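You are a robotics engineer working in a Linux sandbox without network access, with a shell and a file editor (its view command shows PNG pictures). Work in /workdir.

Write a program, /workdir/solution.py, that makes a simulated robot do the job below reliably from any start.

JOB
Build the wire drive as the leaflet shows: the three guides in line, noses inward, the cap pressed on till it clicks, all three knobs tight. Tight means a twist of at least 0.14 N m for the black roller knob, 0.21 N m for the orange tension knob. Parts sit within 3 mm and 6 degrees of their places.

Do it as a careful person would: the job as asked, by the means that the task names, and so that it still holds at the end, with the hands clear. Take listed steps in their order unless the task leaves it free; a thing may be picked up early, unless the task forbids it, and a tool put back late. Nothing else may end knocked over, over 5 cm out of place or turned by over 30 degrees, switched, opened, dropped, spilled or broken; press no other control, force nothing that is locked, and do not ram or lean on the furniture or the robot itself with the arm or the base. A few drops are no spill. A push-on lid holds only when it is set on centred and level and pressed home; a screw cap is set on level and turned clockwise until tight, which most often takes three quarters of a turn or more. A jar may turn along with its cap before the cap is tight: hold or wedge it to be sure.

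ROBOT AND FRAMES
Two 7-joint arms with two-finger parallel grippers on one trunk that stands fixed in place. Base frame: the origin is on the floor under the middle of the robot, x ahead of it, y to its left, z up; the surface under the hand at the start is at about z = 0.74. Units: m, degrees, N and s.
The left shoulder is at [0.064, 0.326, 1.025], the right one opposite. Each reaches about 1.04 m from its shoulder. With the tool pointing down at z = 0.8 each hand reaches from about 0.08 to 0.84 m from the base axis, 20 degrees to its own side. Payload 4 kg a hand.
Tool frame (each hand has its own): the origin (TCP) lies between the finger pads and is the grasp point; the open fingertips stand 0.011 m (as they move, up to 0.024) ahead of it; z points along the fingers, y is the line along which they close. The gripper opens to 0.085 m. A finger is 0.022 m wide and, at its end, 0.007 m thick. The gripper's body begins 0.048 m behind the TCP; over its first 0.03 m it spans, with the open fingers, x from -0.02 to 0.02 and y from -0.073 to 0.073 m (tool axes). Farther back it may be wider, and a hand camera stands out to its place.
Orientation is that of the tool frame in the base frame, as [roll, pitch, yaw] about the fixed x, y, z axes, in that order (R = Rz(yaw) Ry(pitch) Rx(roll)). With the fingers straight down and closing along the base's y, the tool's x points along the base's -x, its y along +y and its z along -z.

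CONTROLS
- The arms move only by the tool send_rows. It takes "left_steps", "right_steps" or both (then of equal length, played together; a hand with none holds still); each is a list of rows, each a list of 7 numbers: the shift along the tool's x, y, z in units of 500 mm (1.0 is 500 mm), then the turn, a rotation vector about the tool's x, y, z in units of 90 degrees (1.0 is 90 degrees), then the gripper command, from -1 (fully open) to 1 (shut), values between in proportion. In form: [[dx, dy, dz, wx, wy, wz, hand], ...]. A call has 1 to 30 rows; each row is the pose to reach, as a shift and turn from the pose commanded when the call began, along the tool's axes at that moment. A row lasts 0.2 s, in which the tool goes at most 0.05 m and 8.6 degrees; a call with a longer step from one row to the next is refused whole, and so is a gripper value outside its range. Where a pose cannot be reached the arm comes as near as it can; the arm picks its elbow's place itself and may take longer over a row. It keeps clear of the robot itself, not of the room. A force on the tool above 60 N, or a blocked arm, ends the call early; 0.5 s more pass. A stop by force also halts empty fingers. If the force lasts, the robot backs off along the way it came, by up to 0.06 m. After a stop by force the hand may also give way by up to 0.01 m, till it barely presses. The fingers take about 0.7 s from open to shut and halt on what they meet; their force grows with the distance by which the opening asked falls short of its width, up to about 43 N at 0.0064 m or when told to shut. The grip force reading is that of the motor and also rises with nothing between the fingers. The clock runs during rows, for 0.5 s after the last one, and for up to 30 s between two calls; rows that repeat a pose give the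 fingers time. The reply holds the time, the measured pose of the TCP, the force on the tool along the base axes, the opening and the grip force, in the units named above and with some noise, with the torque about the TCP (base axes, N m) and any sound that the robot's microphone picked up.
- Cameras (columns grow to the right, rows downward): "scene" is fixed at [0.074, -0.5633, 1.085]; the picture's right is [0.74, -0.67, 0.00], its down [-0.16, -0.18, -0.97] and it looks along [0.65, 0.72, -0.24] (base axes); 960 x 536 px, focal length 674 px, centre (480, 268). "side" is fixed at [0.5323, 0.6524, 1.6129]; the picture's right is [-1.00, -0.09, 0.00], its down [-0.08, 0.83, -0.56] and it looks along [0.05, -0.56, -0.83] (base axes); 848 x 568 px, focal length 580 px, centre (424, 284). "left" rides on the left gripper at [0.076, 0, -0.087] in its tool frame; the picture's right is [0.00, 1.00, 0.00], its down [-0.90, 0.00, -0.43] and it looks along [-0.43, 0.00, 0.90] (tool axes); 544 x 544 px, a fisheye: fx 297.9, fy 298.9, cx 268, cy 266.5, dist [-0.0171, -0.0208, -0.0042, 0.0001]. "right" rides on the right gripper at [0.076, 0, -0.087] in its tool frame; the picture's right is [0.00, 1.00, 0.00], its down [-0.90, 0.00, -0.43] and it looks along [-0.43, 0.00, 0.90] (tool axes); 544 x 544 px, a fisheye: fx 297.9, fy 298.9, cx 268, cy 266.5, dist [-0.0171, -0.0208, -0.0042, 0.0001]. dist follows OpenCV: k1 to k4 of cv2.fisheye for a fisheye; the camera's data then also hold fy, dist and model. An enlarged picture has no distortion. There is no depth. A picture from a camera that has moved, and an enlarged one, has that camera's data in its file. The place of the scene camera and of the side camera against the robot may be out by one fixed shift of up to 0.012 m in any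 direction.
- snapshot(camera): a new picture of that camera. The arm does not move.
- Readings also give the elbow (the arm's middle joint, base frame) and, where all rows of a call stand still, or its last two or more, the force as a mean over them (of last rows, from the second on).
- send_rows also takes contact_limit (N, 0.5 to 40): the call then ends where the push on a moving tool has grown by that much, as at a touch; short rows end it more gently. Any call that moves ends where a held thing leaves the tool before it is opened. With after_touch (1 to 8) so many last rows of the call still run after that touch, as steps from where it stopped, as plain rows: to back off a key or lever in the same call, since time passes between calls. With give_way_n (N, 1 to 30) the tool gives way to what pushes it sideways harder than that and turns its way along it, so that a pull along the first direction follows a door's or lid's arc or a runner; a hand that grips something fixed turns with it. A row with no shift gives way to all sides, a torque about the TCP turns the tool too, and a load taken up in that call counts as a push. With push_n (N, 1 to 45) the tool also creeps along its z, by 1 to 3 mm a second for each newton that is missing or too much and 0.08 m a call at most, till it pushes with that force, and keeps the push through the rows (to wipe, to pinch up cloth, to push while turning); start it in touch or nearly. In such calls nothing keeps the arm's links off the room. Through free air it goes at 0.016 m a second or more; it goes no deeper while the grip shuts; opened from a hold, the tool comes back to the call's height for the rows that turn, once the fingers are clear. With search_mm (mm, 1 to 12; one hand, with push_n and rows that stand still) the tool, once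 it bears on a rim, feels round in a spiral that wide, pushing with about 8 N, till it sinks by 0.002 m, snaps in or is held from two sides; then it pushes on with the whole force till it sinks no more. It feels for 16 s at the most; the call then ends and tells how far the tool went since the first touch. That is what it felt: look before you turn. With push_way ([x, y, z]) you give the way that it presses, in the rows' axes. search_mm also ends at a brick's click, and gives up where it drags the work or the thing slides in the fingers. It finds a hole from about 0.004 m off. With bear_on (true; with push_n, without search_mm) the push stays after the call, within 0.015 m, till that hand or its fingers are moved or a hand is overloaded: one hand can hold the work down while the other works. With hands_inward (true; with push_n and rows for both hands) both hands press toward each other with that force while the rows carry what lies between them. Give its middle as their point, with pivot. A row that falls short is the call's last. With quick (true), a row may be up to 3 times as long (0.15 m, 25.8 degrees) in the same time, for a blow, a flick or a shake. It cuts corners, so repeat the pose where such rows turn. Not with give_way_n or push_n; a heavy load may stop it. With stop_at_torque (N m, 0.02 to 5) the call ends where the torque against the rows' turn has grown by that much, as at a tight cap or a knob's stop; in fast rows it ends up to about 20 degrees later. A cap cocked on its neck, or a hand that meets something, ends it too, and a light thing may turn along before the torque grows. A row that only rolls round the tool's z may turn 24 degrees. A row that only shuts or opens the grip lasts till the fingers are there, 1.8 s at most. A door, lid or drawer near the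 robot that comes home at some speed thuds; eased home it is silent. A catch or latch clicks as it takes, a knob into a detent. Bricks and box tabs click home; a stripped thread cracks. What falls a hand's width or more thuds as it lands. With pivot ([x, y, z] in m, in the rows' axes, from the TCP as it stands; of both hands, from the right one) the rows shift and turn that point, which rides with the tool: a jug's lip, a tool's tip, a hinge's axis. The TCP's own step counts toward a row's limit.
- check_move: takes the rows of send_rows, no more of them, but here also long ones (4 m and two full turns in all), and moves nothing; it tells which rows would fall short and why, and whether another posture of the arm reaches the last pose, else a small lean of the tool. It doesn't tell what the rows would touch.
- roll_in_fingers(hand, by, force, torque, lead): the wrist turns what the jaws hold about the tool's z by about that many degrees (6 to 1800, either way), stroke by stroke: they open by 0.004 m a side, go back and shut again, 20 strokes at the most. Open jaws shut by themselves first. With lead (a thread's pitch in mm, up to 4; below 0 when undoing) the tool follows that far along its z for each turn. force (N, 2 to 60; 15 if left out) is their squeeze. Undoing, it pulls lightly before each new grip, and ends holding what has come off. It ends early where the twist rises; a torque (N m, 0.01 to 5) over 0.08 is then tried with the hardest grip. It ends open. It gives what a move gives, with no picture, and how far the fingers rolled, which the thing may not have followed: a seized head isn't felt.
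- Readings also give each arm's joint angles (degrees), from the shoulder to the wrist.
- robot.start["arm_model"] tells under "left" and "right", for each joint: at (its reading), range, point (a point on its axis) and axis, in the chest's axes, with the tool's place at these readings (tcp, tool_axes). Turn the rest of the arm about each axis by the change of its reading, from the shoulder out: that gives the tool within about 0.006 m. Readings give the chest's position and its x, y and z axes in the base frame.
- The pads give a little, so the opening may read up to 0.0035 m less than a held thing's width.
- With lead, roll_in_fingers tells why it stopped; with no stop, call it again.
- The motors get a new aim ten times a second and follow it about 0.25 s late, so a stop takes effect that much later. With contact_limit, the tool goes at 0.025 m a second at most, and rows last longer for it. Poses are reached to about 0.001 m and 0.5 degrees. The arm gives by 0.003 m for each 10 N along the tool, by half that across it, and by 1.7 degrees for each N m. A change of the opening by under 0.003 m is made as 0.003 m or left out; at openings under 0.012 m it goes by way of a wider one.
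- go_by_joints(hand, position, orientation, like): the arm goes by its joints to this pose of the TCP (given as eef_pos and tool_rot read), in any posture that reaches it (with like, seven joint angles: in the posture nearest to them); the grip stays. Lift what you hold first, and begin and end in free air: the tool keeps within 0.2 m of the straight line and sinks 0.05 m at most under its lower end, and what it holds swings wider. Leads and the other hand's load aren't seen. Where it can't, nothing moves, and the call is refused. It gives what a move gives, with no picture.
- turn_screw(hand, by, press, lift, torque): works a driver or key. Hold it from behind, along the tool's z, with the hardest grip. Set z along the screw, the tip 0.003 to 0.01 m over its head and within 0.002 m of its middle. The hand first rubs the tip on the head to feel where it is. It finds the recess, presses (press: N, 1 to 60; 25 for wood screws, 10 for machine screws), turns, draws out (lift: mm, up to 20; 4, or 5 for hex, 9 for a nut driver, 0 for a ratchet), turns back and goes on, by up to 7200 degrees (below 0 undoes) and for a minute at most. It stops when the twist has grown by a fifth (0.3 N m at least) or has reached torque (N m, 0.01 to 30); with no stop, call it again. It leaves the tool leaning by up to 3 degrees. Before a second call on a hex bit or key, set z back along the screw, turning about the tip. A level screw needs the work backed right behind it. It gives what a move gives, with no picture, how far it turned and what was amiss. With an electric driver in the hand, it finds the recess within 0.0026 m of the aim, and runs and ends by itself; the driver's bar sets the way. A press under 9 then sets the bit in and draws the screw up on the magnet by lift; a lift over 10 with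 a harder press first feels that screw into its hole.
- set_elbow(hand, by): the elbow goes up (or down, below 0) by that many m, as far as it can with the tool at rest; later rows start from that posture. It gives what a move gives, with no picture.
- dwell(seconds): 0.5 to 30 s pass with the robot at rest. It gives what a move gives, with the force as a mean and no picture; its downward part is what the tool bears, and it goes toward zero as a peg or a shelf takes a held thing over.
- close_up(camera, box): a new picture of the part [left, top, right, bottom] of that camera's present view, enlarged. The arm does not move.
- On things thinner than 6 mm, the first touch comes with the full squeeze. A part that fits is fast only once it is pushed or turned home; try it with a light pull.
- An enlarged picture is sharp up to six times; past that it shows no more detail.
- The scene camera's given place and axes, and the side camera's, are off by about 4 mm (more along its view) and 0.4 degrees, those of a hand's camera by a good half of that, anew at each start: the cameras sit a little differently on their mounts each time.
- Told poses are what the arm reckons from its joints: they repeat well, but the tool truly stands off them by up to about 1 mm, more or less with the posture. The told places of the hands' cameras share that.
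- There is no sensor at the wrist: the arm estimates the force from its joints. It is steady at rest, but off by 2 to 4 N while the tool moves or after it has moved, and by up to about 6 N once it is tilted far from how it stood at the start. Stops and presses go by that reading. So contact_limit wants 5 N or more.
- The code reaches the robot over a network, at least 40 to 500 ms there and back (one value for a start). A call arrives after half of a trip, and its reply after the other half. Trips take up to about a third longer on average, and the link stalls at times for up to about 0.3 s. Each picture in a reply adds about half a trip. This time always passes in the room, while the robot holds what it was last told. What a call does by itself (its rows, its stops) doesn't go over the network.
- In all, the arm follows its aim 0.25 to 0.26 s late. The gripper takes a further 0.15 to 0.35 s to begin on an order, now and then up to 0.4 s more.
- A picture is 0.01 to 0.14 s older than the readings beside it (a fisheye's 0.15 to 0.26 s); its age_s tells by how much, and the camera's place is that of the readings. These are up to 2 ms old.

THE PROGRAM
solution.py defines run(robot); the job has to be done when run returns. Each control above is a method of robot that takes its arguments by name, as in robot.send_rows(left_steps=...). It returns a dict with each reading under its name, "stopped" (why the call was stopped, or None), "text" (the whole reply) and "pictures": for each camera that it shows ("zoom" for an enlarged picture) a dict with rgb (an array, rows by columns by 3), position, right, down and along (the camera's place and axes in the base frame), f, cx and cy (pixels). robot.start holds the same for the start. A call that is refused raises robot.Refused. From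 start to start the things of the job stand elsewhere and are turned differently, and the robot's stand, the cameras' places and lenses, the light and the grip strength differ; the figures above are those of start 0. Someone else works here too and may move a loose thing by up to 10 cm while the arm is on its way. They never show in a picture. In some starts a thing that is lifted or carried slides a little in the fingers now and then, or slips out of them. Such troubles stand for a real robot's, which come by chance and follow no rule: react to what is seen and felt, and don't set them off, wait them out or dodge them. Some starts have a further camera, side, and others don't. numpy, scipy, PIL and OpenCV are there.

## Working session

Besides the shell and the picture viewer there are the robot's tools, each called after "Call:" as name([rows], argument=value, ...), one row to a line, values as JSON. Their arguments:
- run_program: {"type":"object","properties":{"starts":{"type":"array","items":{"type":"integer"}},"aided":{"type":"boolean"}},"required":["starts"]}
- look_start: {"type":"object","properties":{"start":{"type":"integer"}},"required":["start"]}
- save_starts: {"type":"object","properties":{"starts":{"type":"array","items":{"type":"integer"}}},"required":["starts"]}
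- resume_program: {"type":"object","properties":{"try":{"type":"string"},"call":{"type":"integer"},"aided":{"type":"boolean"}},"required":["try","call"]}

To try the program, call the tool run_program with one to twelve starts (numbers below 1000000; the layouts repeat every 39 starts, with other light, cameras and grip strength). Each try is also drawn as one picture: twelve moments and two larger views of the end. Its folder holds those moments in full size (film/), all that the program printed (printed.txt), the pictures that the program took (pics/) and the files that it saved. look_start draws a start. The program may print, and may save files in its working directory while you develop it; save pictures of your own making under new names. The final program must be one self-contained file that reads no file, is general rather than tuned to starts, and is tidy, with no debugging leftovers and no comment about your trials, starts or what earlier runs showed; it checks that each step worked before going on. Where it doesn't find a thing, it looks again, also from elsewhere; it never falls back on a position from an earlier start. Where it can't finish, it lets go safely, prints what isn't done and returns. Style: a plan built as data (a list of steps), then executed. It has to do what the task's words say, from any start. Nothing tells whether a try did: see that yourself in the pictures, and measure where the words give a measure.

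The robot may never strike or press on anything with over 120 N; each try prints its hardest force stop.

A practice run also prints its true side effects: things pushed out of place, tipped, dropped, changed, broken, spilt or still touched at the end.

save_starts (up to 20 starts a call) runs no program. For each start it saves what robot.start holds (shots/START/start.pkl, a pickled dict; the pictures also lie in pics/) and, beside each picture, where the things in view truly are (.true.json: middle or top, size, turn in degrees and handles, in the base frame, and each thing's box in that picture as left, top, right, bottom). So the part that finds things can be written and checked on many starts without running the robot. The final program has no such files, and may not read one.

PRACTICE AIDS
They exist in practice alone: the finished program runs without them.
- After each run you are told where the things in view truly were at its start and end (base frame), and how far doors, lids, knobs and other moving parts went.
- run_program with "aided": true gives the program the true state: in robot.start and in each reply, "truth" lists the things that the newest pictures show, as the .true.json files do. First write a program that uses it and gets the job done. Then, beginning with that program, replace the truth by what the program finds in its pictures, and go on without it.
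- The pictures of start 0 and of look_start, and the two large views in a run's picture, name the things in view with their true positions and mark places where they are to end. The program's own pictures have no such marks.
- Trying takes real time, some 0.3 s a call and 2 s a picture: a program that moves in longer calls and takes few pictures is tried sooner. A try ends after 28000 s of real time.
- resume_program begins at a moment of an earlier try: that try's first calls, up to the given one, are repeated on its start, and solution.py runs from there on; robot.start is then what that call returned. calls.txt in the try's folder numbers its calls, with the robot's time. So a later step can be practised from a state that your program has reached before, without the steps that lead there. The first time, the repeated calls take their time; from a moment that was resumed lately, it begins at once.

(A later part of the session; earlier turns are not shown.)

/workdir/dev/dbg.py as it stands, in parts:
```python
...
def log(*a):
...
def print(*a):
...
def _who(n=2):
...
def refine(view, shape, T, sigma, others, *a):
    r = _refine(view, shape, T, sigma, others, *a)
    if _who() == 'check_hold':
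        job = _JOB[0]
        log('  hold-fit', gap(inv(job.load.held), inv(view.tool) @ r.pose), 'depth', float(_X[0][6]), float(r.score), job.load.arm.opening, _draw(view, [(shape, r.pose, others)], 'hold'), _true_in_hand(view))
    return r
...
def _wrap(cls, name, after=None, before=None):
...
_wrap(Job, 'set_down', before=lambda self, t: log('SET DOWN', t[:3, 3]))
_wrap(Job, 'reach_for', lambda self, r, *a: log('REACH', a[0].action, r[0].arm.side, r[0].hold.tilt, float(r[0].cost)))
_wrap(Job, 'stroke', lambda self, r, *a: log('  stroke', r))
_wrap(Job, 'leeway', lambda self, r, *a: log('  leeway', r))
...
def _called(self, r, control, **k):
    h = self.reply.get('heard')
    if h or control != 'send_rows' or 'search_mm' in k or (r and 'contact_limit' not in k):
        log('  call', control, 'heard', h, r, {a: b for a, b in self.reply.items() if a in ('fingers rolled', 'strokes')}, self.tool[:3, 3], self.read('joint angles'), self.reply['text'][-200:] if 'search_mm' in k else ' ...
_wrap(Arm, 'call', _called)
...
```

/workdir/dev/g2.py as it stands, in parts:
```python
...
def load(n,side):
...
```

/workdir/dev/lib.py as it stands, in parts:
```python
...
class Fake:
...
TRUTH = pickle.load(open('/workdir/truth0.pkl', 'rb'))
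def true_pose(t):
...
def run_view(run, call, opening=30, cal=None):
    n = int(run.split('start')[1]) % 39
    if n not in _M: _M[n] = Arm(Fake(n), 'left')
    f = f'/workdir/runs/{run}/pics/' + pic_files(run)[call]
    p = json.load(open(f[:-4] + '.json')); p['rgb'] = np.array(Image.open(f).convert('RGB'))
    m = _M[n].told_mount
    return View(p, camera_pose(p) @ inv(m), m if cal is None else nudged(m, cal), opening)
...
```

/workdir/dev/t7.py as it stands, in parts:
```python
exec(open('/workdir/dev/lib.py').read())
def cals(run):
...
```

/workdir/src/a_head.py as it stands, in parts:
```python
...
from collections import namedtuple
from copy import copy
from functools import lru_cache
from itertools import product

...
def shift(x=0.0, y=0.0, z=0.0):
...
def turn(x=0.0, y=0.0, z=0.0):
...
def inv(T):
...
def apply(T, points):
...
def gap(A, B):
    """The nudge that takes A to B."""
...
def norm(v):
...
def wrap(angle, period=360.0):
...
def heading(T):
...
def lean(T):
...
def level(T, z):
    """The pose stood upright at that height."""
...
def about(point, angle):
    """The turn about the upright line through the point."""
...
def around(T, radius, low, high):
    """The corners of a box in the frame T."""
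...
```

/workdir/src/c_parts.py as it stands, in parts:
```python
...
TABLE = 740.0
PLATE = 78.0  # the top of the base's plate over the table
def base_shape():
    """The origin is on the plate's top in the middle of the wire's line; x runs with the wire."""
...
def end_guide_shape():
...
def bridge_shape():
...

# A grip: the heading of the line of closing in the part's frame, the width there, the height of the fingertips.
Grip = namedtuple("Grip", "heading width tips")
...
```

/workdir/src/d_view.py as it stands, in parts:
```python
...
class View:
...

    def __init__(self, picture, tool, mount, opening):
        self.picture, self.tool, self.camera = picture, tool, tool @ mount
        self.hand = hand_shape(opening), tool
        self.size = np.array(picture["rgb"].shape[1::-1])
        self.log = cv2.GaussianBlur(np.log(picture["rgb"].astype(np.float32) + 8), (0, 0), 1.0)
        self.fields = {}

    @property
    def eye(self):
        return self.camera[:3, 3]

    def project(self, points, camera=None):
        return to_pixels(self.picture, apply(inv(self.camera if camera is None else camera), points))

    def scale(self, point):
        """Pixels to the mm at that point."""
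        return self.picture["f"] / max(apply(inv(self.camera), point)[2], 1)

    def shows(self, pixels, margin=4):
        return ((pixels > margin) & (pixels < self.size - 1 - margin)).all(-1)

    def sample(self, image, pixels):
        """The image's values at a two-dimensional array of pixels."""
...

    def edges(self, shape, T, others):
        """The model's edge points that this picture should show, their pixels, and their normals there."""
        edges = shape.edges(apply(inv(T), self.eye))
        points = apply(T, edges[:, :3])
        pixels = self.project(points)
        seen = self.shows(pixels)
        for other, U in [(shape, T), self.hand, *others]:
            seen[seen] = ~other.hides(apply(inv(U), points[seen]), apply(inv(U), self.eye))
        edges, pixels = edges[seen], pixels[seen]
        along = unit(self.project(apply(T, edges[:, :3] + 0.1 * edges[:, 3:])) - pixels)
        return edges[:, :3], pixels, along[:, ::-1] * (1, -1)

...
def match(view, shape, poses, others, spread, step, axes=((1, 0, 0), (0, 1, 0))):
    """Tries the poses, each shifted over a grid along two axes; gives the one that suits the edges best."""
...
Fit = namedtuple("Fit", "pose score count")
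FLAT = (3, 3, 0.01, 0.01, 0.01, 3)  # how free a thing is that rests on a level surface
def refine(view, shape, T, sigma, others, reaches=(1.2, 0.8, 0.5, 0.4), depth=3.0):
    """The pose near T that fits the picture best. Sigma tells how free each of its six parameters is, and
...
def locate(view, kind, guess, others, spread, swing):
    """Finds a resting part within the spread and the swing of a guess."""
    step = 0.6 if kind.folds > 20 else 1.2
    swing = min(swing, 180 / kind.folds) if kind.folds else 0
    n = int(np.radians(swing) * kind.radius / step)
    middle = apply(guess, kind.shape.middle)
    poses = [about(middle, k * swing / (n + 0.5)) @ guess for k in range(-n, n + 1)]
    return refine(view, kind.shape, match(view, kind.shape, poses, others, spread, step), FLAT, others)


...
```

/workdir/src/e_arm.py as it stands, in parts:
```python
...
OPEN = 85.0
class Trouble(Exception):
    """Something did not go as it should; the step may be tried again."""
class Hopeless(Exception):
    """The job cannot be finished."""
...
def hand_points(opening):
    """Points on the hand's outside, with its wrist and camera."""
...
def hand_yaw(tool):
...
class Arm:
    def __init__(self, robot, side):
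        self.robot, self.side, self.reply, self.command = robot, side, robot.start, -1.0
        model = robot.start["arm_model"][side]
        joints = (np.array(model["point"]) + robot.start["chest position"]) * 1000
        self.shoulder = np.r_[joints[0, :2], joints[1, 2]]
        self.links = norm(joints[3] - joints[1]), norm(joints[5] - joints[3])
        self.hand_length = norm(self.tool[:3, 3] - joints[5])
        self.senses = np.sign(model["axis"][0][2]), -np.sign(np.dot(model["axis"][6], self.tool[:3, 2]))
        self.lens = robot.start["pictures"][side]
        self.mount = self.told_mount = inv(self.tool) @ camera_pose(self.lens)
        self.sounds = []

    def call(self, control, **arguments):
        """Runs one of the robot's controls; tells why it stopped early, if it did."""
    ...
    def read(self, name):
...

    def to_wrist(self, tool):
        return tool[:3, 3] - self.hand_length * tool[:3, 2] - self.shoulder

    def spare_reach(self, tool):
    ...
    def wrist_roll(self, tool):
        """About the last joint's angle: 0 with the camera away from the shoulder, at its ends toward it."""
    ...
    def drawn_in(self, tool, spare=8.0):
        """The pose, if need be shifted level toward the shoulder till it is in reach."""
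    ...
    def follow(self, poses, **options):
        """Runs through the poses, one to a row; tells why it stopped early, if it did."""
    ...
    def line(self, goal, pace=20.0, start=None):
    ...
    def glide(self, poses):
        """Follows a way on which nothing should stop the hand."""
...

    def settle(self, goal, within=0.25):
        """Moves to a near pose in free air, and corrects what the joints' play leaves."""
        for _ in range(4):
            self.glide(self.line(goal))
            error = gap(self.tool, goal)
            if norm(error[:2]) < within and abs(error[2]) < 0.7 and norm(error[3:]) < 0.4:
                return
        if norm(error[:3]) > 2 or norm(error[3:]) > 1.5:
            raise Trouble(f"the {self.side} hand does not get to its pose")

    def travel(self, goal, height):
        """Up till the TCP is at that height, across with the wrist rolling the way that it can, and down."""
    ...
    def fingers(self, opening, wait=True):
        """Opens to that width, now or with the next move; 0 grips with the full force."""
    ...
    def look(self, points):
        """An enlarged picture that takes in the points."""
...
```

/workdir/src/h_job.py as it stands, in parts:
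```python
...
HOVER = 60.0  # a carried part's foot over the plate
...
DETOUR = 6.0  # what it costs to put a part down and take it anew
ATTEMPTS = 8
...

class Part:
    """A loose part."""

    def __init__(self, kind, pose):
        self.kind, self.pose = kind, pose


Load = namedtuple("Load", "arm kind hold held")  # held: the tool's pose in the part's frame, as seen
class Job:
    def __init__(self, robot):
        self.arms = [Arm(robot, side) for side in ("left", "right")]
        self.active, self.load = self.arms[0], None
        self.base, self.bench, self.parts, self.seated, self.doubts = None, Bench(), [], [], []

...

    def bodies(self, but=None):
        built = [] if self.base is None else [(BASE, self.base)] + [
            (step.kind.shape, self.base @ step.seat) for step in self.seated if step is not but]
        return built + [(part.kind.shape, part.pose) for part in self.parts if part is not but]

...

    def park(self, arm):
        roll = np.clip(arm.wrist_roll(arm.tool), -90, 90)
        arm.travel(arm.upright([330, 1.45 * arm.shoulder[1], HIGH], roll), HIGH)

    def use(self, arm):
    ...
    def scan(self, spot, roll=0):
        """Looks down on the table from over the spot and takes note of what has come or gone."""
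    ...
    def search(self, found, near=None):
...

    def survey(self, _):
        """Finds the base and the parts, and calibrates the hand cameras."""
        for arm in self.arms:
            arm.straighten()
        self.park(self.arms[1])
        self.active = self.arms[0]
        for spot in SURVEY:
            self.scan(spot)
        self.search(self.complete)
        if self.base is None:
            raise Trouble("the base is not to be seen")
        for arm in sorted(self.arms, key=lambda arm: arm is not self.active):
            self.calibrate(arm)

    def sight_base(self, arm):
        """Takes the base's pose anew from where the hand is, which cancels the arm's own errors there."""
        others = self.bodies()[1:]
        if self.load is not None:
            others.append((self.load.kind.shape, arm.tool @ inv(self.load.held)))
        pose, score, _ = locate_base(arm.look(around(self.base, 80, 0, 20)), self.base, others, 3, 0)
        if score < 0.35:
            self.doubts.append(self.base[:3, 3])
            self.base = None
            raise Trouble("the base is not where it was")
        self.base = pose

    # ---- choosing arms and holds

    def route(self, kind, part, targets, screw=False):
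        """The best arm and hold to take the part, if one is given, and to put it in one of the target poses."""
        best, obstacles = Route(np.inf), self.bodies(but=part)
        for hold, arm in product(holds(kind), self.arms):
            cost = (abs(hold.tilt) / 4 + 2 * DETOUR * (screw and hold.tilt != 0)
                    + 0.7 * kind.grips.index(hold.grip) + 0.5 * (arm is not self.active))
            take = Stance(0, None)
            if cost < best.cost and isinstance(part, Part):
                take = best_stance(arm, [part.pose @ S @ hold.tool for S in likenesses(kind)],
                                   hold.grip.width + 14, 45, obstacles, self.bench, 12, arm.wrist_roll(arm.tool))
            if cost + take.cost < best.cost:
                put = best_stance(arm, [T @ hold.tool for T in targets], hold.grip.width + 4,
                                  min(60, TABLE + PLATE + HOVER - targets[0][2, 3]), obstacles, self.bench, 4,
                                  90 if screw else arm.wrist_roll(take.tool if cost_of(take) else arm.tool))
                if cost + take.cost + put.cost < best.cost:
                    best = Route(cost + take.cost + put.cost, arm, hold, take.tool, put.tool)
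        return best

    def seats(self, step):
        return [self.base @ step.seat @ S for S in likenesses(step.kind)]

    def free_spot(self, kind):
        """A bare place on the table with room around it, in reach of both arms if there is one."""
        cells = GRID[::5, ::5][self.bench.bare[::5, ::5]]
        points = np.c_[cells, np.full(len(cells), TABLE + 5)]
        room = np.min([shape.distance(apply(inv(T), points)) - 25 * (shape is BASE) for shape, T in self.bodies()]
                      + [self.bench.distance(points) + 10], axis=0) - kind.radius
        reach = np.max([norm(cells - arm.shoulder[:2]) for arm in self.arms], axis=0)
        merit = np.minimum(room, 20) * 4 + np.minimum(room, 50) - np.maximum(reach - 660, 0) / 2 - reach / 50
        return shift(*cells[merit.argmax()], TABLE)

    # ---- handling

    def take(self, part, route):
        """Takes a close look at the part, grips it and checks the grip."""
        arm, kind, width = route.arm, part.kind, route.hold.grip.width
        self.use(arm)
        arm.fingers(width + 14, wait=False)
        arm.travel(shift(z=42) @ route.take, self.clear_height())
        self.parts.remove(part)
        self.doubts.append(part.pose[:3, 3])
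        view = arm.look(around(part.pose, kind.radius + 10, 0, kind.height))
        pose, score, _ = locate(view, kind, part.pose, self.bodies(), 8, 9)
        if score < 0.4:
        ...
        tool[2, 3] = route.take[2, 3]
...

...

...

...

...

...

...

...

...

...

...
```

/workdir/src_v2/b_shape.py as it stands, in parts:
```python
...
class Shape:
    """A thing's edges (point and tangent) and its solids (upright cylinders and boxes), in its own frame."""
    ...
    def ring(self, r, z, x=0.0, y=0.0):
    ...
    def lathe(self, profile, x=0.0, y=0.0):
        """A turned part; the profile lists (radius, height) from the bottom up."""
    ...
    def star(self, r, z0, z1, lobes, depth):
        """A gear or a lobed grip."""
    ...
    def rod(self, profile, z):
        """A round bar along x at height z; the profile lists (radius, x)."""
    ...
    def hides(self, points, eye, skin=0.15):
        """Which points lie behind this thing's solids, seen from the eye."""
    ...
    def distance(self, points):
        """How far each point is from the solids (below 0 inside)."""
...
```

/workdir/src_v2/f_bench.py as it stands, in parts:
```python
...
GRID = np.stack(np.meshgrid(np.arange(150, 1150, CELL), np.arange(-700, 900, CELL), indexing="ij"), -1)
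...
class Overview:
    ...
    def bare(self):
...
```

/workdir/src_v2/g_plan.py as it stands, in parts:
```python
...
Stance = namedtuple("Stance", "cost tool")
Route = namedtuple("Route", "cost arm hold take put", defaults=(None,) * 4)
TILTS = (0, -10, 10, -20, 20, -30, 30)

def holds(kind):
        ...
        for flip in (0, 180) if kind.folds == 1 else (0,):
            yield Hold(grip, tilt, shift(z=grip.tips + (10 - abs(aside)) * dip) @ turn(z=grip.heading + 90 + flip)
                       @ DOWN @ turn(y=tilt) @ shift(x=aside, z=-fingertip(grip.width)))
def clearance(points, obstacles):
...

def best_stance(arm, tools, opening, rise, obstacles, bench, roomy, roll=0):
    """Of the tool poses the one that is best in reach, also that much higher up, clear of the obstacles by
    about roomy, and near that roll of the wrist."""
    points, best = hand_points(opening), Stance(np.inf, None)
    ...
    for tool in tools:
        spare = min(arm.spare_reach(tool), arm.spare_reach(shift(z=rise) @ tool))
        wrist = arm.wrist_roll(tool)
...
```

```bash
cd /workdir && rm -rf src_v3 && cp -r src src_v3 && python3 - <<'EOF'
import re
def sub(path, old, new, count=1):
    s = open(path).read()
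    assert s.count(old) >= 1, (path, old)
    assert count != 1 or s.count(old) == 1, (path, old, s.count(old))
    open(path, 'w').write(s.replace(old, new))
sub('src/a_head.py', 'from copy import copy\n', 'from copy import copy\nfrom dataclasses import dataclass, replace\n')
s = open('src/c_parts.py').read()
head = s[:s.index('# A grip:')]
open('src/c_parts.py', 'w').write(head + '''# A grip: the heading of the line of closing in the part's frame, the width there, and the heights between
# which the pads may bear on it.
Grip = namedtuple("Grip", "heading width low high")


@dataclass(eq=False)
class Kind:
    name: str
    colour: tuple  # the log of red and of blue over green
    radius: float
    height: float
    folds: int  # it looks the same after a turn of 360 / folds degrees (0: after any turn)
    shape: Shape
    grips: list  # the best first

    @property
    def likenesses(self):
        folds = self.folds or 36
        return [turn(z=360 * k / folds) for k in range(folds)]


BASE = base_shape()
PINION = Kind(
    "brass pinion", (0.3, -0.9), 14, 10, 28,
    Shape().ring(5.3, 10).star(14.3, 0, 10, 28, 1.8), [Grip(0, 27, 2.5, 10)])
CENTRE_GUIDE = Kind(
    "white centre guide", (0.1, -0.2), 8, 30, 2,
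    Shape().lathe([(7, 0), (7, 29.3)]).rod([(2, 7), (2, 10.4)], 16.3).rod([(2, -7), (2, -10.4)], 16.3),
    [Grip(90, 14, 13, 29), Grip(60, 14, 13, 29), Grip(120, 14, 13, 29), Grip(0, 14, 20.5, 29), Grip(90, 14, 23.5, 29)])
CAP = Kind(
    "yellow shaft cap", (0.2, -0.9), 9, 16, 0,
    Shape().lathe([(8.9, 0.7), (8.9, 14.5)]), [Grip(0, 18, 4, 14)])
DRIVE_GEAR = Kind(
    "black drive gear", (0.05, -0.05), 20, 22, 40,
    Shape().ring(5.3, 22).lathe([(11, 10), (11, 21), (10, 22)]).star(20.6, 0, 10, 40, 1.6), [Grip(0, 22, 12.5, 21)])
FEED_ROLLER = Kind(
    "grooved feed roller", (0.1, -0.15), 19, 12, 0,
    Shape().ring(11.3, 11.4).ring(12, 12).lathe([(19, 0.5), (19, 11.4), (18.4, 12)]), [Grip(0, 38, 2.5, 11)])
ROLLER_KNOB = Kind(
    "black roller knob", (0.05, -0.05), 13.5, 23, 8,
    Shape().ring(3.3, 23).lathe([(13.5, 0), (13.5, 2.2)]).star(13.1, 8, 23, 8, 2.3), [Grip(22.5, 25.5, 12, 23)])
PRESSURE_ROLLER = Kind(
    "geared pressure roller", (0.1, -0.15), 20, 22, 40,
    Shape().ring(4.3, 21.4).ring(5, 22).lathe([(19, 10), (19, 21.4), (18.4, 22)]).star(20.7, 0, 10, 40, 1.5),
    [Grip(0, 38, 12.5, 21)])
INLET_GUIDE = Kind(
    "blue inlet guide", (-0.4, 0.4), 13, 32, 1, end_guide_shape(), [Grip(90, 18, 14, 32), Grip(0, 14, 22.5, 32)])
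OUTLET_GUIDE = replace(INLET_GUIDE, name="brass outlet guide", colour=(0.25, -0.85))
BRIDGE = Kind(
    "red pressure bridge", (0.8, -0.2), 44, 20, 1, bridge_shape(), [Grip(90, 10.5, 10.5, 19), Grip(0, 33, 10.5, 19)])
TENSION_KNOB = Kind(
    "orange tension knob", (0.8, -0.6), 14.5, 34, 10,
    Shape().ring(4.3, 34).lathe([(8.5, 0), (8.5, 12)]).star(14.6, 12, 34, 10, 2.3), [Grip(18, 28.5, 18, 34)])

NOZZLES = np.array([(side * x, y, z) for side in (-1, 1) for x in (8, 9, 10)
                    for y, z in ((0, 18.3), (1.3, 17.7), (-1.3, 17.7))])  # the centre guide's brass
PITCH = 1.0  # of the knobs' threads


@dataclass(eq=False)
class Place:
    kind: Kind
    seat: np.ndarray  # in the base's frame
    entry: float  # how far over the seat the part meets its post or socket
    rest: float = 0.0  # how far over the seat it stays till it is pressed or screwed home
    tight: float = 0.0  # the twist (N m) at which a knob is tight


ON_MOTOR = Place(PINION, shift(0, -36, 0), 20)
IN_MIDDLE = Place(CENTRE_GUIDE, shift(0, 0, 0), 14)
OVER_PINION = Place(CAP, shift(0, -36, 10), 10, 1.5)
GEARS = [Place(DRIVE_GEAR, shift(x, -20, 0), 29.5) for x in (-30, 30)]
FEEDS = [Place(FEED_ROLLER, shift(x, -20, 10), 19.5) for x in (-30, 30)]
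KNOBS = [Place(ROLLER_KNOB, shift(x, -20, 22.5), 7, 6, 0.14) for x in (-30, 30)]
PRESSERS = [Place(PRESSURE_ROLLER, shift(x, 20, 0), 31.5) for x in (-30, 30)]
AT_INLET = Place(INLET_GUIDE, shift(-72, 0, 0), 8.5)
AT_OUTLET = Place(OUTLET_GUIDE, shift(72, 0, 0) @ turn(z=180), 8.5)
OVER_PRESSERS = Place(BRIDGE, shift(0, 20, 22.5), 16)
OVER_BRIDGE = Place(TENSION_KNOB, shift(0, 52, 30.5), 8, 6, 0.21)

PLAN = [
    ("seat", ON_MOTOR), ("seat", IN_MIDDLE),
    ("seat", OVER_PINION), ("press", OVER_PINION),
    ("seat", GEARS[0]), ("seat", GEARS[1]),
    ("seat", FEEDS[0]), ("seat", FEEDS[1]),
    ("seat", KNOBS[0]), ("screw", KNOBS[0]), ("seat", KNOBS[1]), ("screw", KNOBS[1]),
    ("seat", PRESSERS[0]), ("seat", PRESSERS[1]),
    ("seat", AT_INLET), ("seat", AT_OUTLET), ("align", IN_MIDDLE),
    ("seat", OVER_PRESSERS),
    ("seat", OVER_BRIDGE), ("screw", OVER_BRIDGE),
]
PLACES = [place for action, place in PLAN if action == "seat"]
KINDS = list(dict.fromkeys(place.kind for place in PLACES))


''')

sub('src/d_view.py', '''    return refine(view, kind.shape, match(view, kind.shape, poses, others, spread, step), FLAT, others)
''', '''    fit = refine(view, kind.shape, match(view, kind.shape, poses, others, spread, step), FLAT, others)
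    return with_nozzles(view, fit.pose, others) if kind is CENTRE_GUIDE else fit


def with_nozzles(view, T, others):
    """The centre guide's fit, turned so that its nozzles lie where the picture shows brass."""
    warmth = view.log[..., 0] - view.log[..., 2]
    white = np.median(view.sample(warmth, view.project(around(T, 4, 29, 29))[None]))
    poses, evidence = [T @ turn(z=a) for a in range(-90, 90, 2)], []
    for U in poses:
        points = apply(U, NOZZLES)
        brass = np.clip(view.sample(warmth, view.project(points)[None])[0] - white, 0, 0.6) - 0.2
        evidence.append(brass[view.sees(points, [(CENTRE_GUIDE.shape, U), *others])].sum())
    evidence = sum(np.roll(evidence, k) for k in range(-2, 3)) / 5
    fit = refine(view, CENTRE_GUIDE.shape, poses[evidence.argmax()], FLAT, others)
    return fit if evidence.max() > 1.5 else Fit(T, 0.0, 0)
''')
sub('src/d_view.py', '''    def edges(self, shape, T, others):
        """The model's edge points that this picture should show, their pixels, and their normals there."""
        edges = shape.edges(apply(inv(T), self.eye))
        points = apply(T, edges[:, :3])
        pixels = self.project(points)
        seen = self.shows(pixels)
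        for other, U in [(shape, T), self.hand, *others]:
            seen[seen] = ~other.hides(apply(inv(U), points[seen]), apply(inv(U), self.eye))
        edges, pixels = edges[seen], pixels[seen]
''', '''    def sees(self, points, bodies):
        """Which points lie in the picture, and behind neither the hand nor the bodies."""
        pixels = self.project(points)
        seen = ((pixels > 4) & (pixels < self.size - 5)).all(-1)
        for shape, T in [*bodies, self.hand]:
            seen[seen] = ~shape.hides(apply(inv(T), points[seen]), apply(inv(T), self.eye))
        return seen

    def edges(self, shape, T, others):
        """The model's edge points that this picture should show, their pixels, and their normals there."""
        edges = shape.edges(apply(inv(T), self.eye))
        edges = edges[self.sees(apply(T, edges[:, :3]), [(shape, T), *others])]
        pixels = self.project(apply(T, edges[:, :3]))
''')
sub('src/d_view.py', '''    def shows(self, pixels, margin=4):
        return ((pixels > margin) & (pixels < self.size - 1 - margin)).all(-1)

''', '')

sub('src/g_plan.py', 'TILTS = (0, -10, 10, -20, 20, -30, 30)', 'TILTS = (0, -5, 5, -10, 10, -15, 15, -20, 20, -30, 30)')
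sub('src/g_plan.py', 'shift(z=grip.tips +', 'shift(z=grip.low +')
sub('src/g_plan.py', '''def best_stance(arm, tools, opening, rise, obstacles, bench, roomy, roll=0):
    """Of the tool poses the one that is best in reach, also that much higher up, clear of the obstacles by
    about roomy, and near that roll of the wrist."""''', '''def best_stance(arm, tools, opening, moves, obstacles, bench, roomy, roll=0):
    """Of the tool poses the one that is best in reach, also after each of the moves, clear of the obstacles
    by about roomy, and near that roll of the wrist."""''')
sub('src/g_plan.py', 'spare = min(arm.spare_reach(tool), arm.spare_reach(shift(z=rise) @ tool))', 'spare = min(arm.spare_reach(move @ tool) for move in [np.eye(4), *moves])')
sub('src/e_arm.py', '''    def __init__(self, robot, side):
        self.robot, self.side, self.reply, self.command = robot, side, robot.start, -1.0
''', '''    def __init__(self, robot, side, sounds):
        self.robot, self.side, self.sounds, self.reply, self.command = robot, side, sounds, robot.start, -1.0
''')
sub('src/e_arm.py', '        self.sounds = []\n', '')

s = open('src/h_job.py').read()
a, b = s.index('    # ---- choosing arms and holds'), len(s)
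top = s[:a]
top = top.replace('''class Part:
    """A loose part."""

    def __init__(self, kind, pose):
        self.kind, self.pose = kind, pose
''', '''@dataclass(eq=False)
class Part:
    """A loose part."""
    kind: Kind
    pose: np.ndarray
''')
top = top.replace('''        self.arms = [Arm(robot, side) for side in ("left", "right")]
''', '''        self.sounds = []
        self.arms = [Arm(robot, side, self.sounds) for side in ("left", "right")]
''')
old = top[top.index('    def bodies(self'):top.index('    def park(self')]
top = top.replace(old, '''    def fitted(self, but=None):
        return [(place.kind.shape, self.base @ place.seat) for place in self.seated if place is not but]

    def bodies(self, but=None):
        built = [] if self.base is None else [(BASE, self.base), *self.fitted(but)]
        return built + [(part.kind.shape, part.pose) for part in self.parts if part is not but]

    def loose(self, kind):
        return [part for part in self.parts if part.kind is kind]

    def missing(self):
        needed = [place.kind for place in PLACES if place not in self.seated]
        return [kind for kind in KINDS if len(self.loose(kind)) < needed.count(kind)]

    def complete(self):
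        return self.base is not None and not self.missing()

    def clear_height(self):
        """The height of the TCP at which an empty hand passes over all."""
        return TABLE + PLATE + 40 + max([38.5] + [place.seat[2, 3] + place.kind.height for place in self.seated])

''')
top = top.replace('def survey(self, _):', 'def survey(self):').replace('others = self.bodies()[1:]', 'others = self.fitted()')
open('src/h_job.py', 'w').write(top + '''    # ---- choosing arms and holds

    def route(self, kind, part, targets, turning=False):
        """The best arm and hold to take the part, if one is given, and to put it in one of the target poses."""
        best, obstacles = Route(np.inf), self.bodies(but=part)
        moves = [shift(z=min(60, TABLE + PLATE + HOVER - targets[0][2, 3]))]
        moves += [about(targets[0][:3, 3], angle) for angle in (-50, 50) if turning]
        for hold, arm in product(holds(kind), self.arms):
            cost = (abs(hold.tilt) / 4 + 2 * DETOUR * (turning and hold.tilt != 0)
                    + 0.7 * kind.grips.index(hold.grip) + 0.5 * (arm is not self.active))
            take = Stance(0, arm.tool)
            if cost < best.cost and isinstance(part, Part):
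                take = best_stance(arm, [part.pose @ S @ hold.tool for S in kind.likenesses], hold.grip.width + 14,
                                   [shift(z=45)], obstacles, self.bench, 12, arm.wrist_roll(arm.tool))
            if cost + take.cost < best.cost:
                put = best_stance(arm, [T @ hold.tool for T in targets], hold.grip.width + 4, moves, obstacles,
                                  self.bench, 4, 90 if turning else arm.wrist_roll(take.tool))
                if cost + take.cost + put.cost < best.cost:
                    best = Route(cost + take.cost + put.cost, arm, hold, take.tool, put.tool)
        return best

    def seats(self, place):
        return [self.base @ place.seat @ S for S in place.kind.likenesses]

    def free_spot(self, kind):
        """A bare place on the table with room around it, in reach of both arms if there is one."""
        cells = GRID[::5, ::5][self.bench.bare[::5, ::5]]
        points = np.c_[cells, np.full(len(cells), TABLE + 5)]
        room = np.min([shape.distance(apply(inv(T), points)) - 25 * (shape is BASE) for shape, T in self.bodies()]
                      + [self.bench.distance(points) + 10], axis=0) - kind.radius
        reach = np.max([norm(cells - arm.shoulder[:2]) for arm in self.arms], axis=0)
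        merit = np.minimum(room, 20) * 4 + np.minimum(room, 50) - np.maximum(reach - 660, 0) / 2 - reach / 50
        return shift(*cells[merit.argmax()], TABLE)

    # ---- handling

    def take(self, part, route):
        """Takes a close look at the part, grips it and checks the grip."""
        arm, kind, width = route.arm, part.kind, route.hold.grip.width
        self.use(arm)
        arm.fingers(width + 14, wait=False)
        arm.travel(shift(z=42) @ route.take, self.clear_height())
        self.parts.remove(part)
        self.doubts.append(part.pose[:3, 3])
        view = arm.look(around(part.pose, kind.radius + 10, 0, kind.height))
        pose, score, _ = locate(view, kind, part.pose, self.bodies(), 8, 9)
        if score < 0.4 or abs(gap(part.pose, pose)[5]) > 15:
            raise Trouble("it is not where it was")
        tool = pose @ inv(part.pose) @ route.take
        arm.glide(arm.line(shift(z=42) @ tool))
        if arm.move(shift(z=1) @ tool, 5, contact_limit=8):
            raise Trouble("the hand met something on its way down")
        arm.settle(tool)
        arm.fingers(0)
        if abs(arm.opening - width) > 2.5:
            raise Trouble("the fingers did not close on it as they should")
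        view = arm.look(around(pose, kind.radius + 5, 0, kind.height))
        guess = level(view.tool @ inv(route.hold.tool), pose[2, 3])
        pose, score, _ = locate(view, kind, guess, self.bodies(), 3, 2 if kind.folds == 1 else 9)
        if score < 0.35 or norm(gap(guess, pose)[:2]) > 3:
            pose = guess
        self.load = Load(arm, kind, route.hold, inv(pose) @ view.tool)

    def check_hold(self):
        """Looks how the part sits in the fingers; allows for it having slid along them."""
        arm, kind, hold, held = self.load
        if arm.opening < hold.grip.width - 3:
            raise Trouble("it has left the fingers")
        view = arm.look(around(arm.tool @ inv(held), kind.radius + 5, 0, kind.height))
        was, others = view.tool @ inv(held), self.bodies()
        turns = np.linspace(-0.4, 0.4, 5) * 360 / kind.folds if kind.folds > 2 else [0]
        slid = match(view, kind.shape, [was @ turn(z=a) for a in turns], others, 7, 0.5,
                     ((0, 0, 1), view.tool[:3, 1] / 4))
        kept, slid = (refine(view, kind.shape, T, (0.3, 0.3, 3, 1.5, 1.5, 3), others) for T in (was, slid))
        now, score, _ = slid if slid.score > kept.score + 0.1 else kept
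        slide = gap(was, now)
        if score < 0.3 or lean(now) > 4 or abs(slide[2]) > (1.5 if hold.tilt else 6.5):
            raise Trouble("it has slid in the fingers")
        if abs(slide[2]) > 1:
            self.load = self.load._replace(held=shift(z=-slide[2]) @ held)

    def carry(self, tool):
        """Lifts the held part over all, and brings it to that pose of the tool."""
        self.load.arm.travel(tool, TABLE + PLATE + HOVER + self.load.held[2, 3])

    def let_go(self, rise):
        arm, width = self.load.arm, self.load.hold.grip.width
        self.load = None
        arm.fingers(width + 5)
        arm.rise(rise)

    def set_down(self, tool):
        """Stands the held part on the table."""
        arm, kind, _, held = self.load
        self.carry(shift(z=45) @ tool)
        arm.move(shift(z=-2) @ tool, 4, contact_limit=8)
        if arm.tool[2, 3] > tool[2, 3] + 12:
            self.bench.bare &= norm(GRID - tool[:2, 3]) > 60
            raise Trouble("the free spot is taken")
        self.parts.append(Part(kind, level(arm.tool @ inv(held), TABLE)))
        self.let_go(45)
        self.doubts.clear()

    def relay(self, part, place):
        """Moves a part to a free spot, from which it can be taken as its seat needs."""
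        spot = self.free_spot(part.kind) @ turn(z=heading(self.base @ place.seat))
        for angles in ([0], range(0, 360, 15)):
            route = self.route(part.kind, part, [spot @ turn(z=a) for a in angles])
            if route.cost < DETOUR or len(angles) > 1 and route.cost < np.inf:
                self.take(part, route)
                self.set_down(route.put)
                return

    def insert(self, place, put):
        """Brings the held part over its seat and lowers it there; a knob is started on its thread."""
        arm, _, hold, _ = self.load
        seat = inv(self.base) @ put @ inv(hold.tool)
        self.carry(shift(z=HOVER - seat[2, 3]) @ put)
        self.sight_base(arm)
        self.check_hold()
        tool = self.base @ seat @ self.load.held
        arm.glide(arm.line(shift(z=place.entry + 8) @ tool))
        arm.settle(shift(z=place.entry + 2) @ tool)
        self.sounds.clear()
        bottom = tool[2, 3] + place.rest
        arm.move(shift(z=place.rest - 2) @ tool, 2, contact_limit=10)
        if arm.tool[2, 3] > bottom + 2:
            arm.follow([arm.tool] * 3, push_n=10, search_mm=4, push_way=arm.down)
            arm.move(shift(z=bottom - 2 - arm.tool[2, 3]) @ arm.tool, 2, contact_limit=10)
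        self.check_hold()
        if (arm.tool @ inv(self.load.held))[2, 3] > (self.base @ seat)[2, 3] + place.rest + 2.5:
            raise Trouble("it does not go on")
        if place.tight:
            self.swing(arm, place, arm.tool, self.leeway(arm, place, arm.tool)[0], True)
        self.let_go(HOVER - seat[2, 3] - place.rest)
        if place.tight:
            self.sight_base(arm)

    def check_seat(self, arm, place):
        """Notes the part as seated if a picture shows it so."""
        kind, seat = place.kind, self.base @ place.seat @ shift(z=place.rest)
        view = arm.look(around(seat, kind.radius + 10, 0, kind.height))
        pose, score, _ = locate(view, kind, seat, self.bodies(), 3, 180 if kind.folds > 2 else 8)
        error = gap(seat, pose)
        if score < 0.35 or norm(error[:2]) > 2.8:
            self.doubts.append(seat[:3, 3])
            raise Trouble("it is not on its seat")
        if kind.folds in (1, 2) and abs(error[5]) > 4:
            self.parts.append(Part(kind, pose))
            raise Trouble("it is not in line")
        self.seated.append(place)
        self.doubts.clear()

    def reach_for(self, place, kind, opening, rise):
        """Brings a hand over a seated part; gives the route and the tool's pose at the part."""
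        route = self.route(kind, place, self.seats(place), place.tight > 0)
        if route.cost == np.inf:
            raise Hopeless("no hand can get at it")
        arm, in_base = route.arm, inv(self.base) @ route.put
        self.use(arm)
        arm.fingers(opening, wait=False)
        arm.travel(shift(z=rise) @ route.put, self.clear_height())
        self.sight_base(arm)
        return route, self.base @ in_base

    # ---- turning knobs

    def leeway(self, arm, place, tool):
        """How far the tool can swing from that pose about a knob's axis, clockwise (below 0) and the other way."""
        axis, limits = (self.base @ place.seat)[:3, 3], []
        points, obstacles = hand_points(place.kind.grips[0].width + 8), self.bodies(but=place)
        for way in (-1, 1):
            angle = 0
            while abs(angle) < 170:
                T = about(axis, angle + 5 * way) @ tool
                if (arm.spare_reach(T) < 5 or way * arm.wrist_roll(T) > 155
                        or clearance(apply(T, points), obstacles) < 0.5):
                    break
                angle += 5 * way
            limits.append(angle)
        return limits

    def swing(self, arm, place, tool, angle, gripping):
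        """Swings the hand about a knob's axis to that angle from the pose; tells whether the twist stopped it."""
        axis, start = (self.base @ place.seat)[:3, 3], wrap(hand_yaw(arm.tool) - hand_yaw(tool))
        rows = 30 if gripping else 2 + int(abs(angle - start) / 7)
        poses = [about(axis, a) @ tool for a in np.linspace(start, angle, rows + 1)[1:]]
        return arm.follow(poses, stop_at_torque=place.tight + 0.16) if gripping else arm.glide(poses)

    def stroke(self, arm, place, tool, start, end):
        """Grips the knob with the hand swung to one angle, and turns it to the other."""
        self.swing(arm, place, tool, start, False)
        arm.fingers(0)
        stiff = self.swing(arm, place, tool, end, True)
        arm.fingers(place.kind.grips[0].width + 8)
        return stiff

    def sight_knob(self, arm, place):
        """A knob's pose in the base's frame, with its height."""
        kind, seat, others = place.kind, self.base @ place.seat, self.bodies(but=place)
        view = arm.look(around(seat, kind.radius + 6, 0, kind.height))
        pose = locate(view, kind, seat, others, 6, 180).pose
        return refine(view, kind.shape, pose, (3, 3, 3, 0.01, 0.01, 3), others, depth=0.01).pose

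    def holds_fast(self, arm, place, hold, tool):
        """Whether the knob is down, and stays as it is under well over its twist or the slipping hardest grip."""
        fold, before = 360 / place.kind.folds, self.sight_knob(arm, place)
        if before[2, 3] > (self.base @ place.seat)[2, 3] + 3:
            return False
        ahead, back = self.leeway(arm, place, tool)
        start = np.clip(wrap(hand_yaw(arm.tool) - hand_yaw(tool)), ahead + 1.25 * fold, back - fold / 2)
        start += wrap(heading(before) - heading(tool @ inv(hold.tool)) - start, fold)
        self.stroke(arm, place, tool, start, start - 0.75 * fold)
        return abs(wrap(heading(self.sight_knob(arm, place)) - heading(before), fold)) < fold / 7

    # ---- the plan's actions

    def seat(self, place):
        """Brings a part to its seat, by way of a free spot where one hold will not do well for both ends."""
        kind, turning = place.kind, place.tight > 0

        def choose():
            routes = [(part, self.route(kind, part, self.seats(place), turning)) for part in self.loose(kind)]
            return min(routes, key=lambda r: r[1].cost)

        if not self.search(lambda: self.loose(kind), self.active.tool[:3, 3]):
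            raise Hopeless("it is not to be seen")
        part, route = choose()
        if route.cost > DETOUR and route.cost > DETOUR + self.route(kind, None, self.seats(place), turning).cost:
            self.relay(part, place)
            part, route = choose()
        if route.cost == np.inf:
            raise Trouble("no hand can bring it to its seat")
        self.take(part, route)
        self.insert(place, route.put)
        self.check_seat(route.arm, place)

    def align(self, place):
        """Looks whether a seated part is still in line, and seats it anew if not."""
        if place not in self.seated:
            return self.seat(place)
        route, _ = self.reach_for(place, place.kind, 40, 40)
        self.seated.remove(place)
        return self.check_seat(route.arm, place)

    def press(self, place):
        """Pushes the cap home with the shut fingers."""
        top = place.kind.height
        route, tool = self.reach_for(place, replace(place.kind, grips=[Grip(0, 0, top, top)]), 0, 35)
        arm = route.arm
        arm.settle(shift(z=6) @ tool)
        arm.move(shift(z=-3) @ tool, 1, contact_limit=8)
        arm.follow([arm.tool] * 12, push_n=32, push_way=arm.down)
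        home = arm.tool[2, 3] < tool[2, 3] + 2
        arm.rise(35)
        if not (home or any("snap" in sound or "click" in sound for sound in self.sounds)):
            raise Trouble("it has not clicked")

    def screw(self, place):
        """Turns a knob down till it is tight."""
        route, tool = self.reach_for(place, place.kind, place.kind.grips[0].width + 10, 28)
        arm, tool = route.arm, shift(z=place.rest / 3) @ tool
        arm.settle(shift(z=26) @ tool)
        if arm.move(shift(z=1) @ tool, 4, contact_limit=8):
            raise Trouble("the hand met something on its way down")
        turns = 0
        while turns < 4 * place.rest / PITCH:
            if route.hold.tilt:
                ahead, back = self.leeway(arm, place, tool)
                back = min(back, ahead + 170)
                stiff = self.stroke(arm, place, tool, back, ahead) or turns > place.rest / PITCH - 1
                turns += max(back - ahead, 60) / 360
            else:
                stiff = arm.call("roll_in_fingers", hand=arm.side, by=1800, lead=PITCH, torque=place.tight + 0.08)
                turns += max(arm.reply.get("fingers rolled", 0), 180) / 360
                arm.settle(about(tool[:3, 3], hand_yaw(arm.tool) - hand_yaw(tool)) @ tool, 0.5)
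            if stiff and self.holds_fast(arm, place, route.hold, tool):
                return arm.rise(28)
        raise Trouble("it does not get tight")

    # ---- running the plan

    def put_away(self):
        """Stands what the hand holds on a free spot."""
        arm, kind, hold, held = self.load
        self.use(arm)
        spot = self.free_spot(kind)
        stance = best_stance(arm, [spot @ turn(z=a) @ held for a in range(0, 360, 15)], hold.grip.width + 5,
                             [shift(z=45)], self.bodies(), self.bench, 10, arm.wrist_roll(arm.tool))
        if stance.tool is None:
            self.bench.bare &= norm(GRID - spot[:2, 3]) > 60
            raise Trouble("there is no room to put it down")
        self.set_down(stance.tool)

    def free_hand(self):
        """Takes the hand up from whatever it was at, and puts down what it holds."""
        arm = self.active
        if self.load is not None and arm.opening < self.load.hold.grip.width - 3:
            self.doubts.insert(0, arm.tool[:3, 3])
            self.load = None
        if self.load is None:
            arm.fingers(min(OPEN, max(arm.opening + 6, OPEN * (1 - arm.command) / 2)))
        arm.rise(self.clear_height() - arm.tool[2, 3])
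        if self.base is None and not self.search(lambda: self.base is not None, arm.tool[:3, 3]):
            raise Hopeless("the base is not to be seen")
        if self.load is not None:
            self.put_away()

    def recover(self):
        """Frees the hand, and looks where something may have moved or fallen."""
        self.free_hand()
        while self.doubts and not self.complete():
            self.scan(self.doubts.pop(0)[:2])
        self.doubts.clear()

    def persist(self, name, action, *arguments):
        """Tries an action till it has worked."""
        for attempt in range(ATTEMPTS):
            try:
                if attempt:
                    self.recover()
                return action(*arguments)
            except Trouble as trouble:
                print(f"{name}: {trouble}")
        raise Hopeless(f"{name} has failed too often")

    def withdraw(self):
        """Lets go of everything and takes the hand out of the way."""
        for move in (self.free_hand, self.free_hand, lambda: self.park(self.active)):
            try:
                move()
            except (Trouble, Hopeless) as trouble:
                print(f"withdrawing: {trouble}")


def run(robot):
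    job, steps = Job(robot), [(f"{action} the {place.kind.name}", action, place) for action, place in PLAN]
    try:
        job.persist("look the bench over", job.survey)
        while steps:
            name, action, place = steps[0]
            job.persist(name, getattr(job, action), place)
            steps.pop(0)
    except Hopeless as reason:
        print(f"Stopped: {reason}.")
    job.withdraw()
    print(f"Not done: {', '.join(name for name, *_ in steps)}." if steps else "The wire drive is built.")
''')
sub('src/e_arm.py', '''    def settle(self, goal''', '''    def rise(self, by):
        if by > 0:
            self.glide(self.line(self.drawn_in(shift(z=by) @ self.tool, 3), 10))

    def settle(self, goal''')
sub('src/e_arm.py', '''    def to_wrist(self, tool):''', '''    @property
    def down(self):
        """Straight down, in the tool's axes."""
        return (-self.tool[2, :3]).tolist()

    def to_wrist(self, tool):''')
sub('dev/lib.py', "Arm(Fake(n), 'left')", "Arm(Fake(n), 'left', [])")
sub('dev/dbg.py', "log('REACH', a[0].action,", "log('REACH', a[0].kind.name,")
sub('dev/dbg.py', "_wrap(Job, 'stroke', lambda self, r, *a: log('  stroke', r))", "_wrap(Job, 'stroke', lambda self, r, *a: log('  stroke', float(a[3]), float(a[4]), (r or '')[:20]))\n_wrap(Job, 'sight_knob', lambda self, r, arm, place: log('  knob', gap(self.base @ place.seat, r)))\n_wrap(Job, 'holds_fast', lambda self, r, *a: log('  holds_fast', r))")
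sub('dev/dbg.py', "or 'search_mm' in k or (r", "or 'push_n' in k or (r")
sub('dev/dbg.py', "self.reply['text'][-200:] if 'search_mm' in k else ''", "self.reply['text'][-200:] if 'search_mm' in k else self.read('contact_force')")
sub('dev/dbg.py', "if _who() == 'check_hold':", "if _who(3) == 'check_hold':")
EOF
cat > dev/t5.py <<'EOF'
exec(open('/workdir/dev/lib.py').read())
for n in map(int, sys.argv[1:]):
    job = Job(Fake(n)); job.bench.room += 100
    job.base = true_pose(TRUTH[n][0])
    job.parts = [Part(next(k for k in KINDS if k.name == t['name']), true_pose(t)) for t in TRUTH[n][1:] if any(k.name == t['name'] for k in KINDS)]
    out = []
    for action, place in PLAN:
        kind = place.kind; turning = place.tight > 0
        if action != 'seat':
            k = replace(kind, grips=[Grip(0, 0, 16, 16)]) if action == 'press' else kind
            r = job.route(k, place, job.seats(place), turning)
            if r.cost > 5: out.append(f'{action} {r.cost:.1f} {r.hold and (r.hold.tilt, r.hold.grip.low)} {job.leeway(r.arm, place, r.put) if turning and r.arm else ""}')
            continue
        routes = [(p, job.route(kind, p, job.seats(place), turning)) for p in job.loose(kind)]
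        part, r = min(routes, key=lambda r: r[1].cost)
        if r.cost > 7:
            put = job.route(kind, None, job.seats(place), turning)
            bodies = job.bodies(but=part)
            tk = min((abs(h.tilt) / 4 + best_stance(a, [part.pose @ S @ h.tool for S in kind.likenesses], h.grip.width + 14, [shift(z=45)], bodies, job.bench, 12).cost, h.tilt) for h in holds(kind) for a in job.arms)
            if put.cost > 5 or tk[0] > 6: out.append(f'{kind.name[-12:]} {part.pose[:2,3].round()} route {r.cost:.1f} put {put.cost:.1f}/{put.hold and put.hold.tilt} take {tk[0]:.1f}/{tk[1]}')
        job.parts.remove(part); job.seated.append(place)
    print(n, len(TRUTH[n]), out, flush=True)
EOF
./build.sh dev/dbg.py && (python3 dev/t5.py 0 1 2 3 4 5 6 7 8 9 > /tmp/p1 & python3 dev/t5.py 10 11 12 13 14 15 16 17 18 19 > /tmp/p2; wait; cat /tmp/p1 /tmp/p2)
```

```text
0 16 [' feed roller [893. 295.] route 9.0 put 1.7/0 take 6.0/20', 'align 6.4 (0, 23.5) ', 'tension knob [ 521. -233.] route 16.6 put 16.5/10 take 0.1/0', 'screw 16.5 (10, 18) [-60, 80]']
1 16 ['align 5.7 (0, 23.5) ']
2 16 ['align 5.5 (0, 23.5) ']
3 16 ['align 5.8 (0, 23.5) ']
4 16 ['align 6.5 (0, 23.5) ']
5 16 ['align 5.4 (0, 23.5) ']
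6 16 ['align 5.9 (0, 23.5) ']
7 16 ['align 5.5 (0, 23.5) ']
8 16 ['align 5.8 (0, 23.5) ']
9 16 ['align 6.1 (0, 23.5) ']
10 16 ['align 5.7 (0, 23.5) ']
11 16 ['align 5.7 (0, 23.5) ']
12 16 ['align 5.6 (0, 23.5) ']
13 16 ['ssure roller [ 788. -160.] route 7.9 put 0.5/0 take 6.5/5', 'align 6.0 (0, 23.5) ']
14 16 ['align 5.7 (0, 23.5) ']
15 16 ['align 5.6 (0, 23.5) ']
16 16 ['align 5.9 (0, 23.5) ']
17 16 ['align 5.8 (0, 23.5) ']
18 16 ['align 5.4 (0, 23.5) ']
19 16 ['align 6.0 (0, 23.5) ']
```

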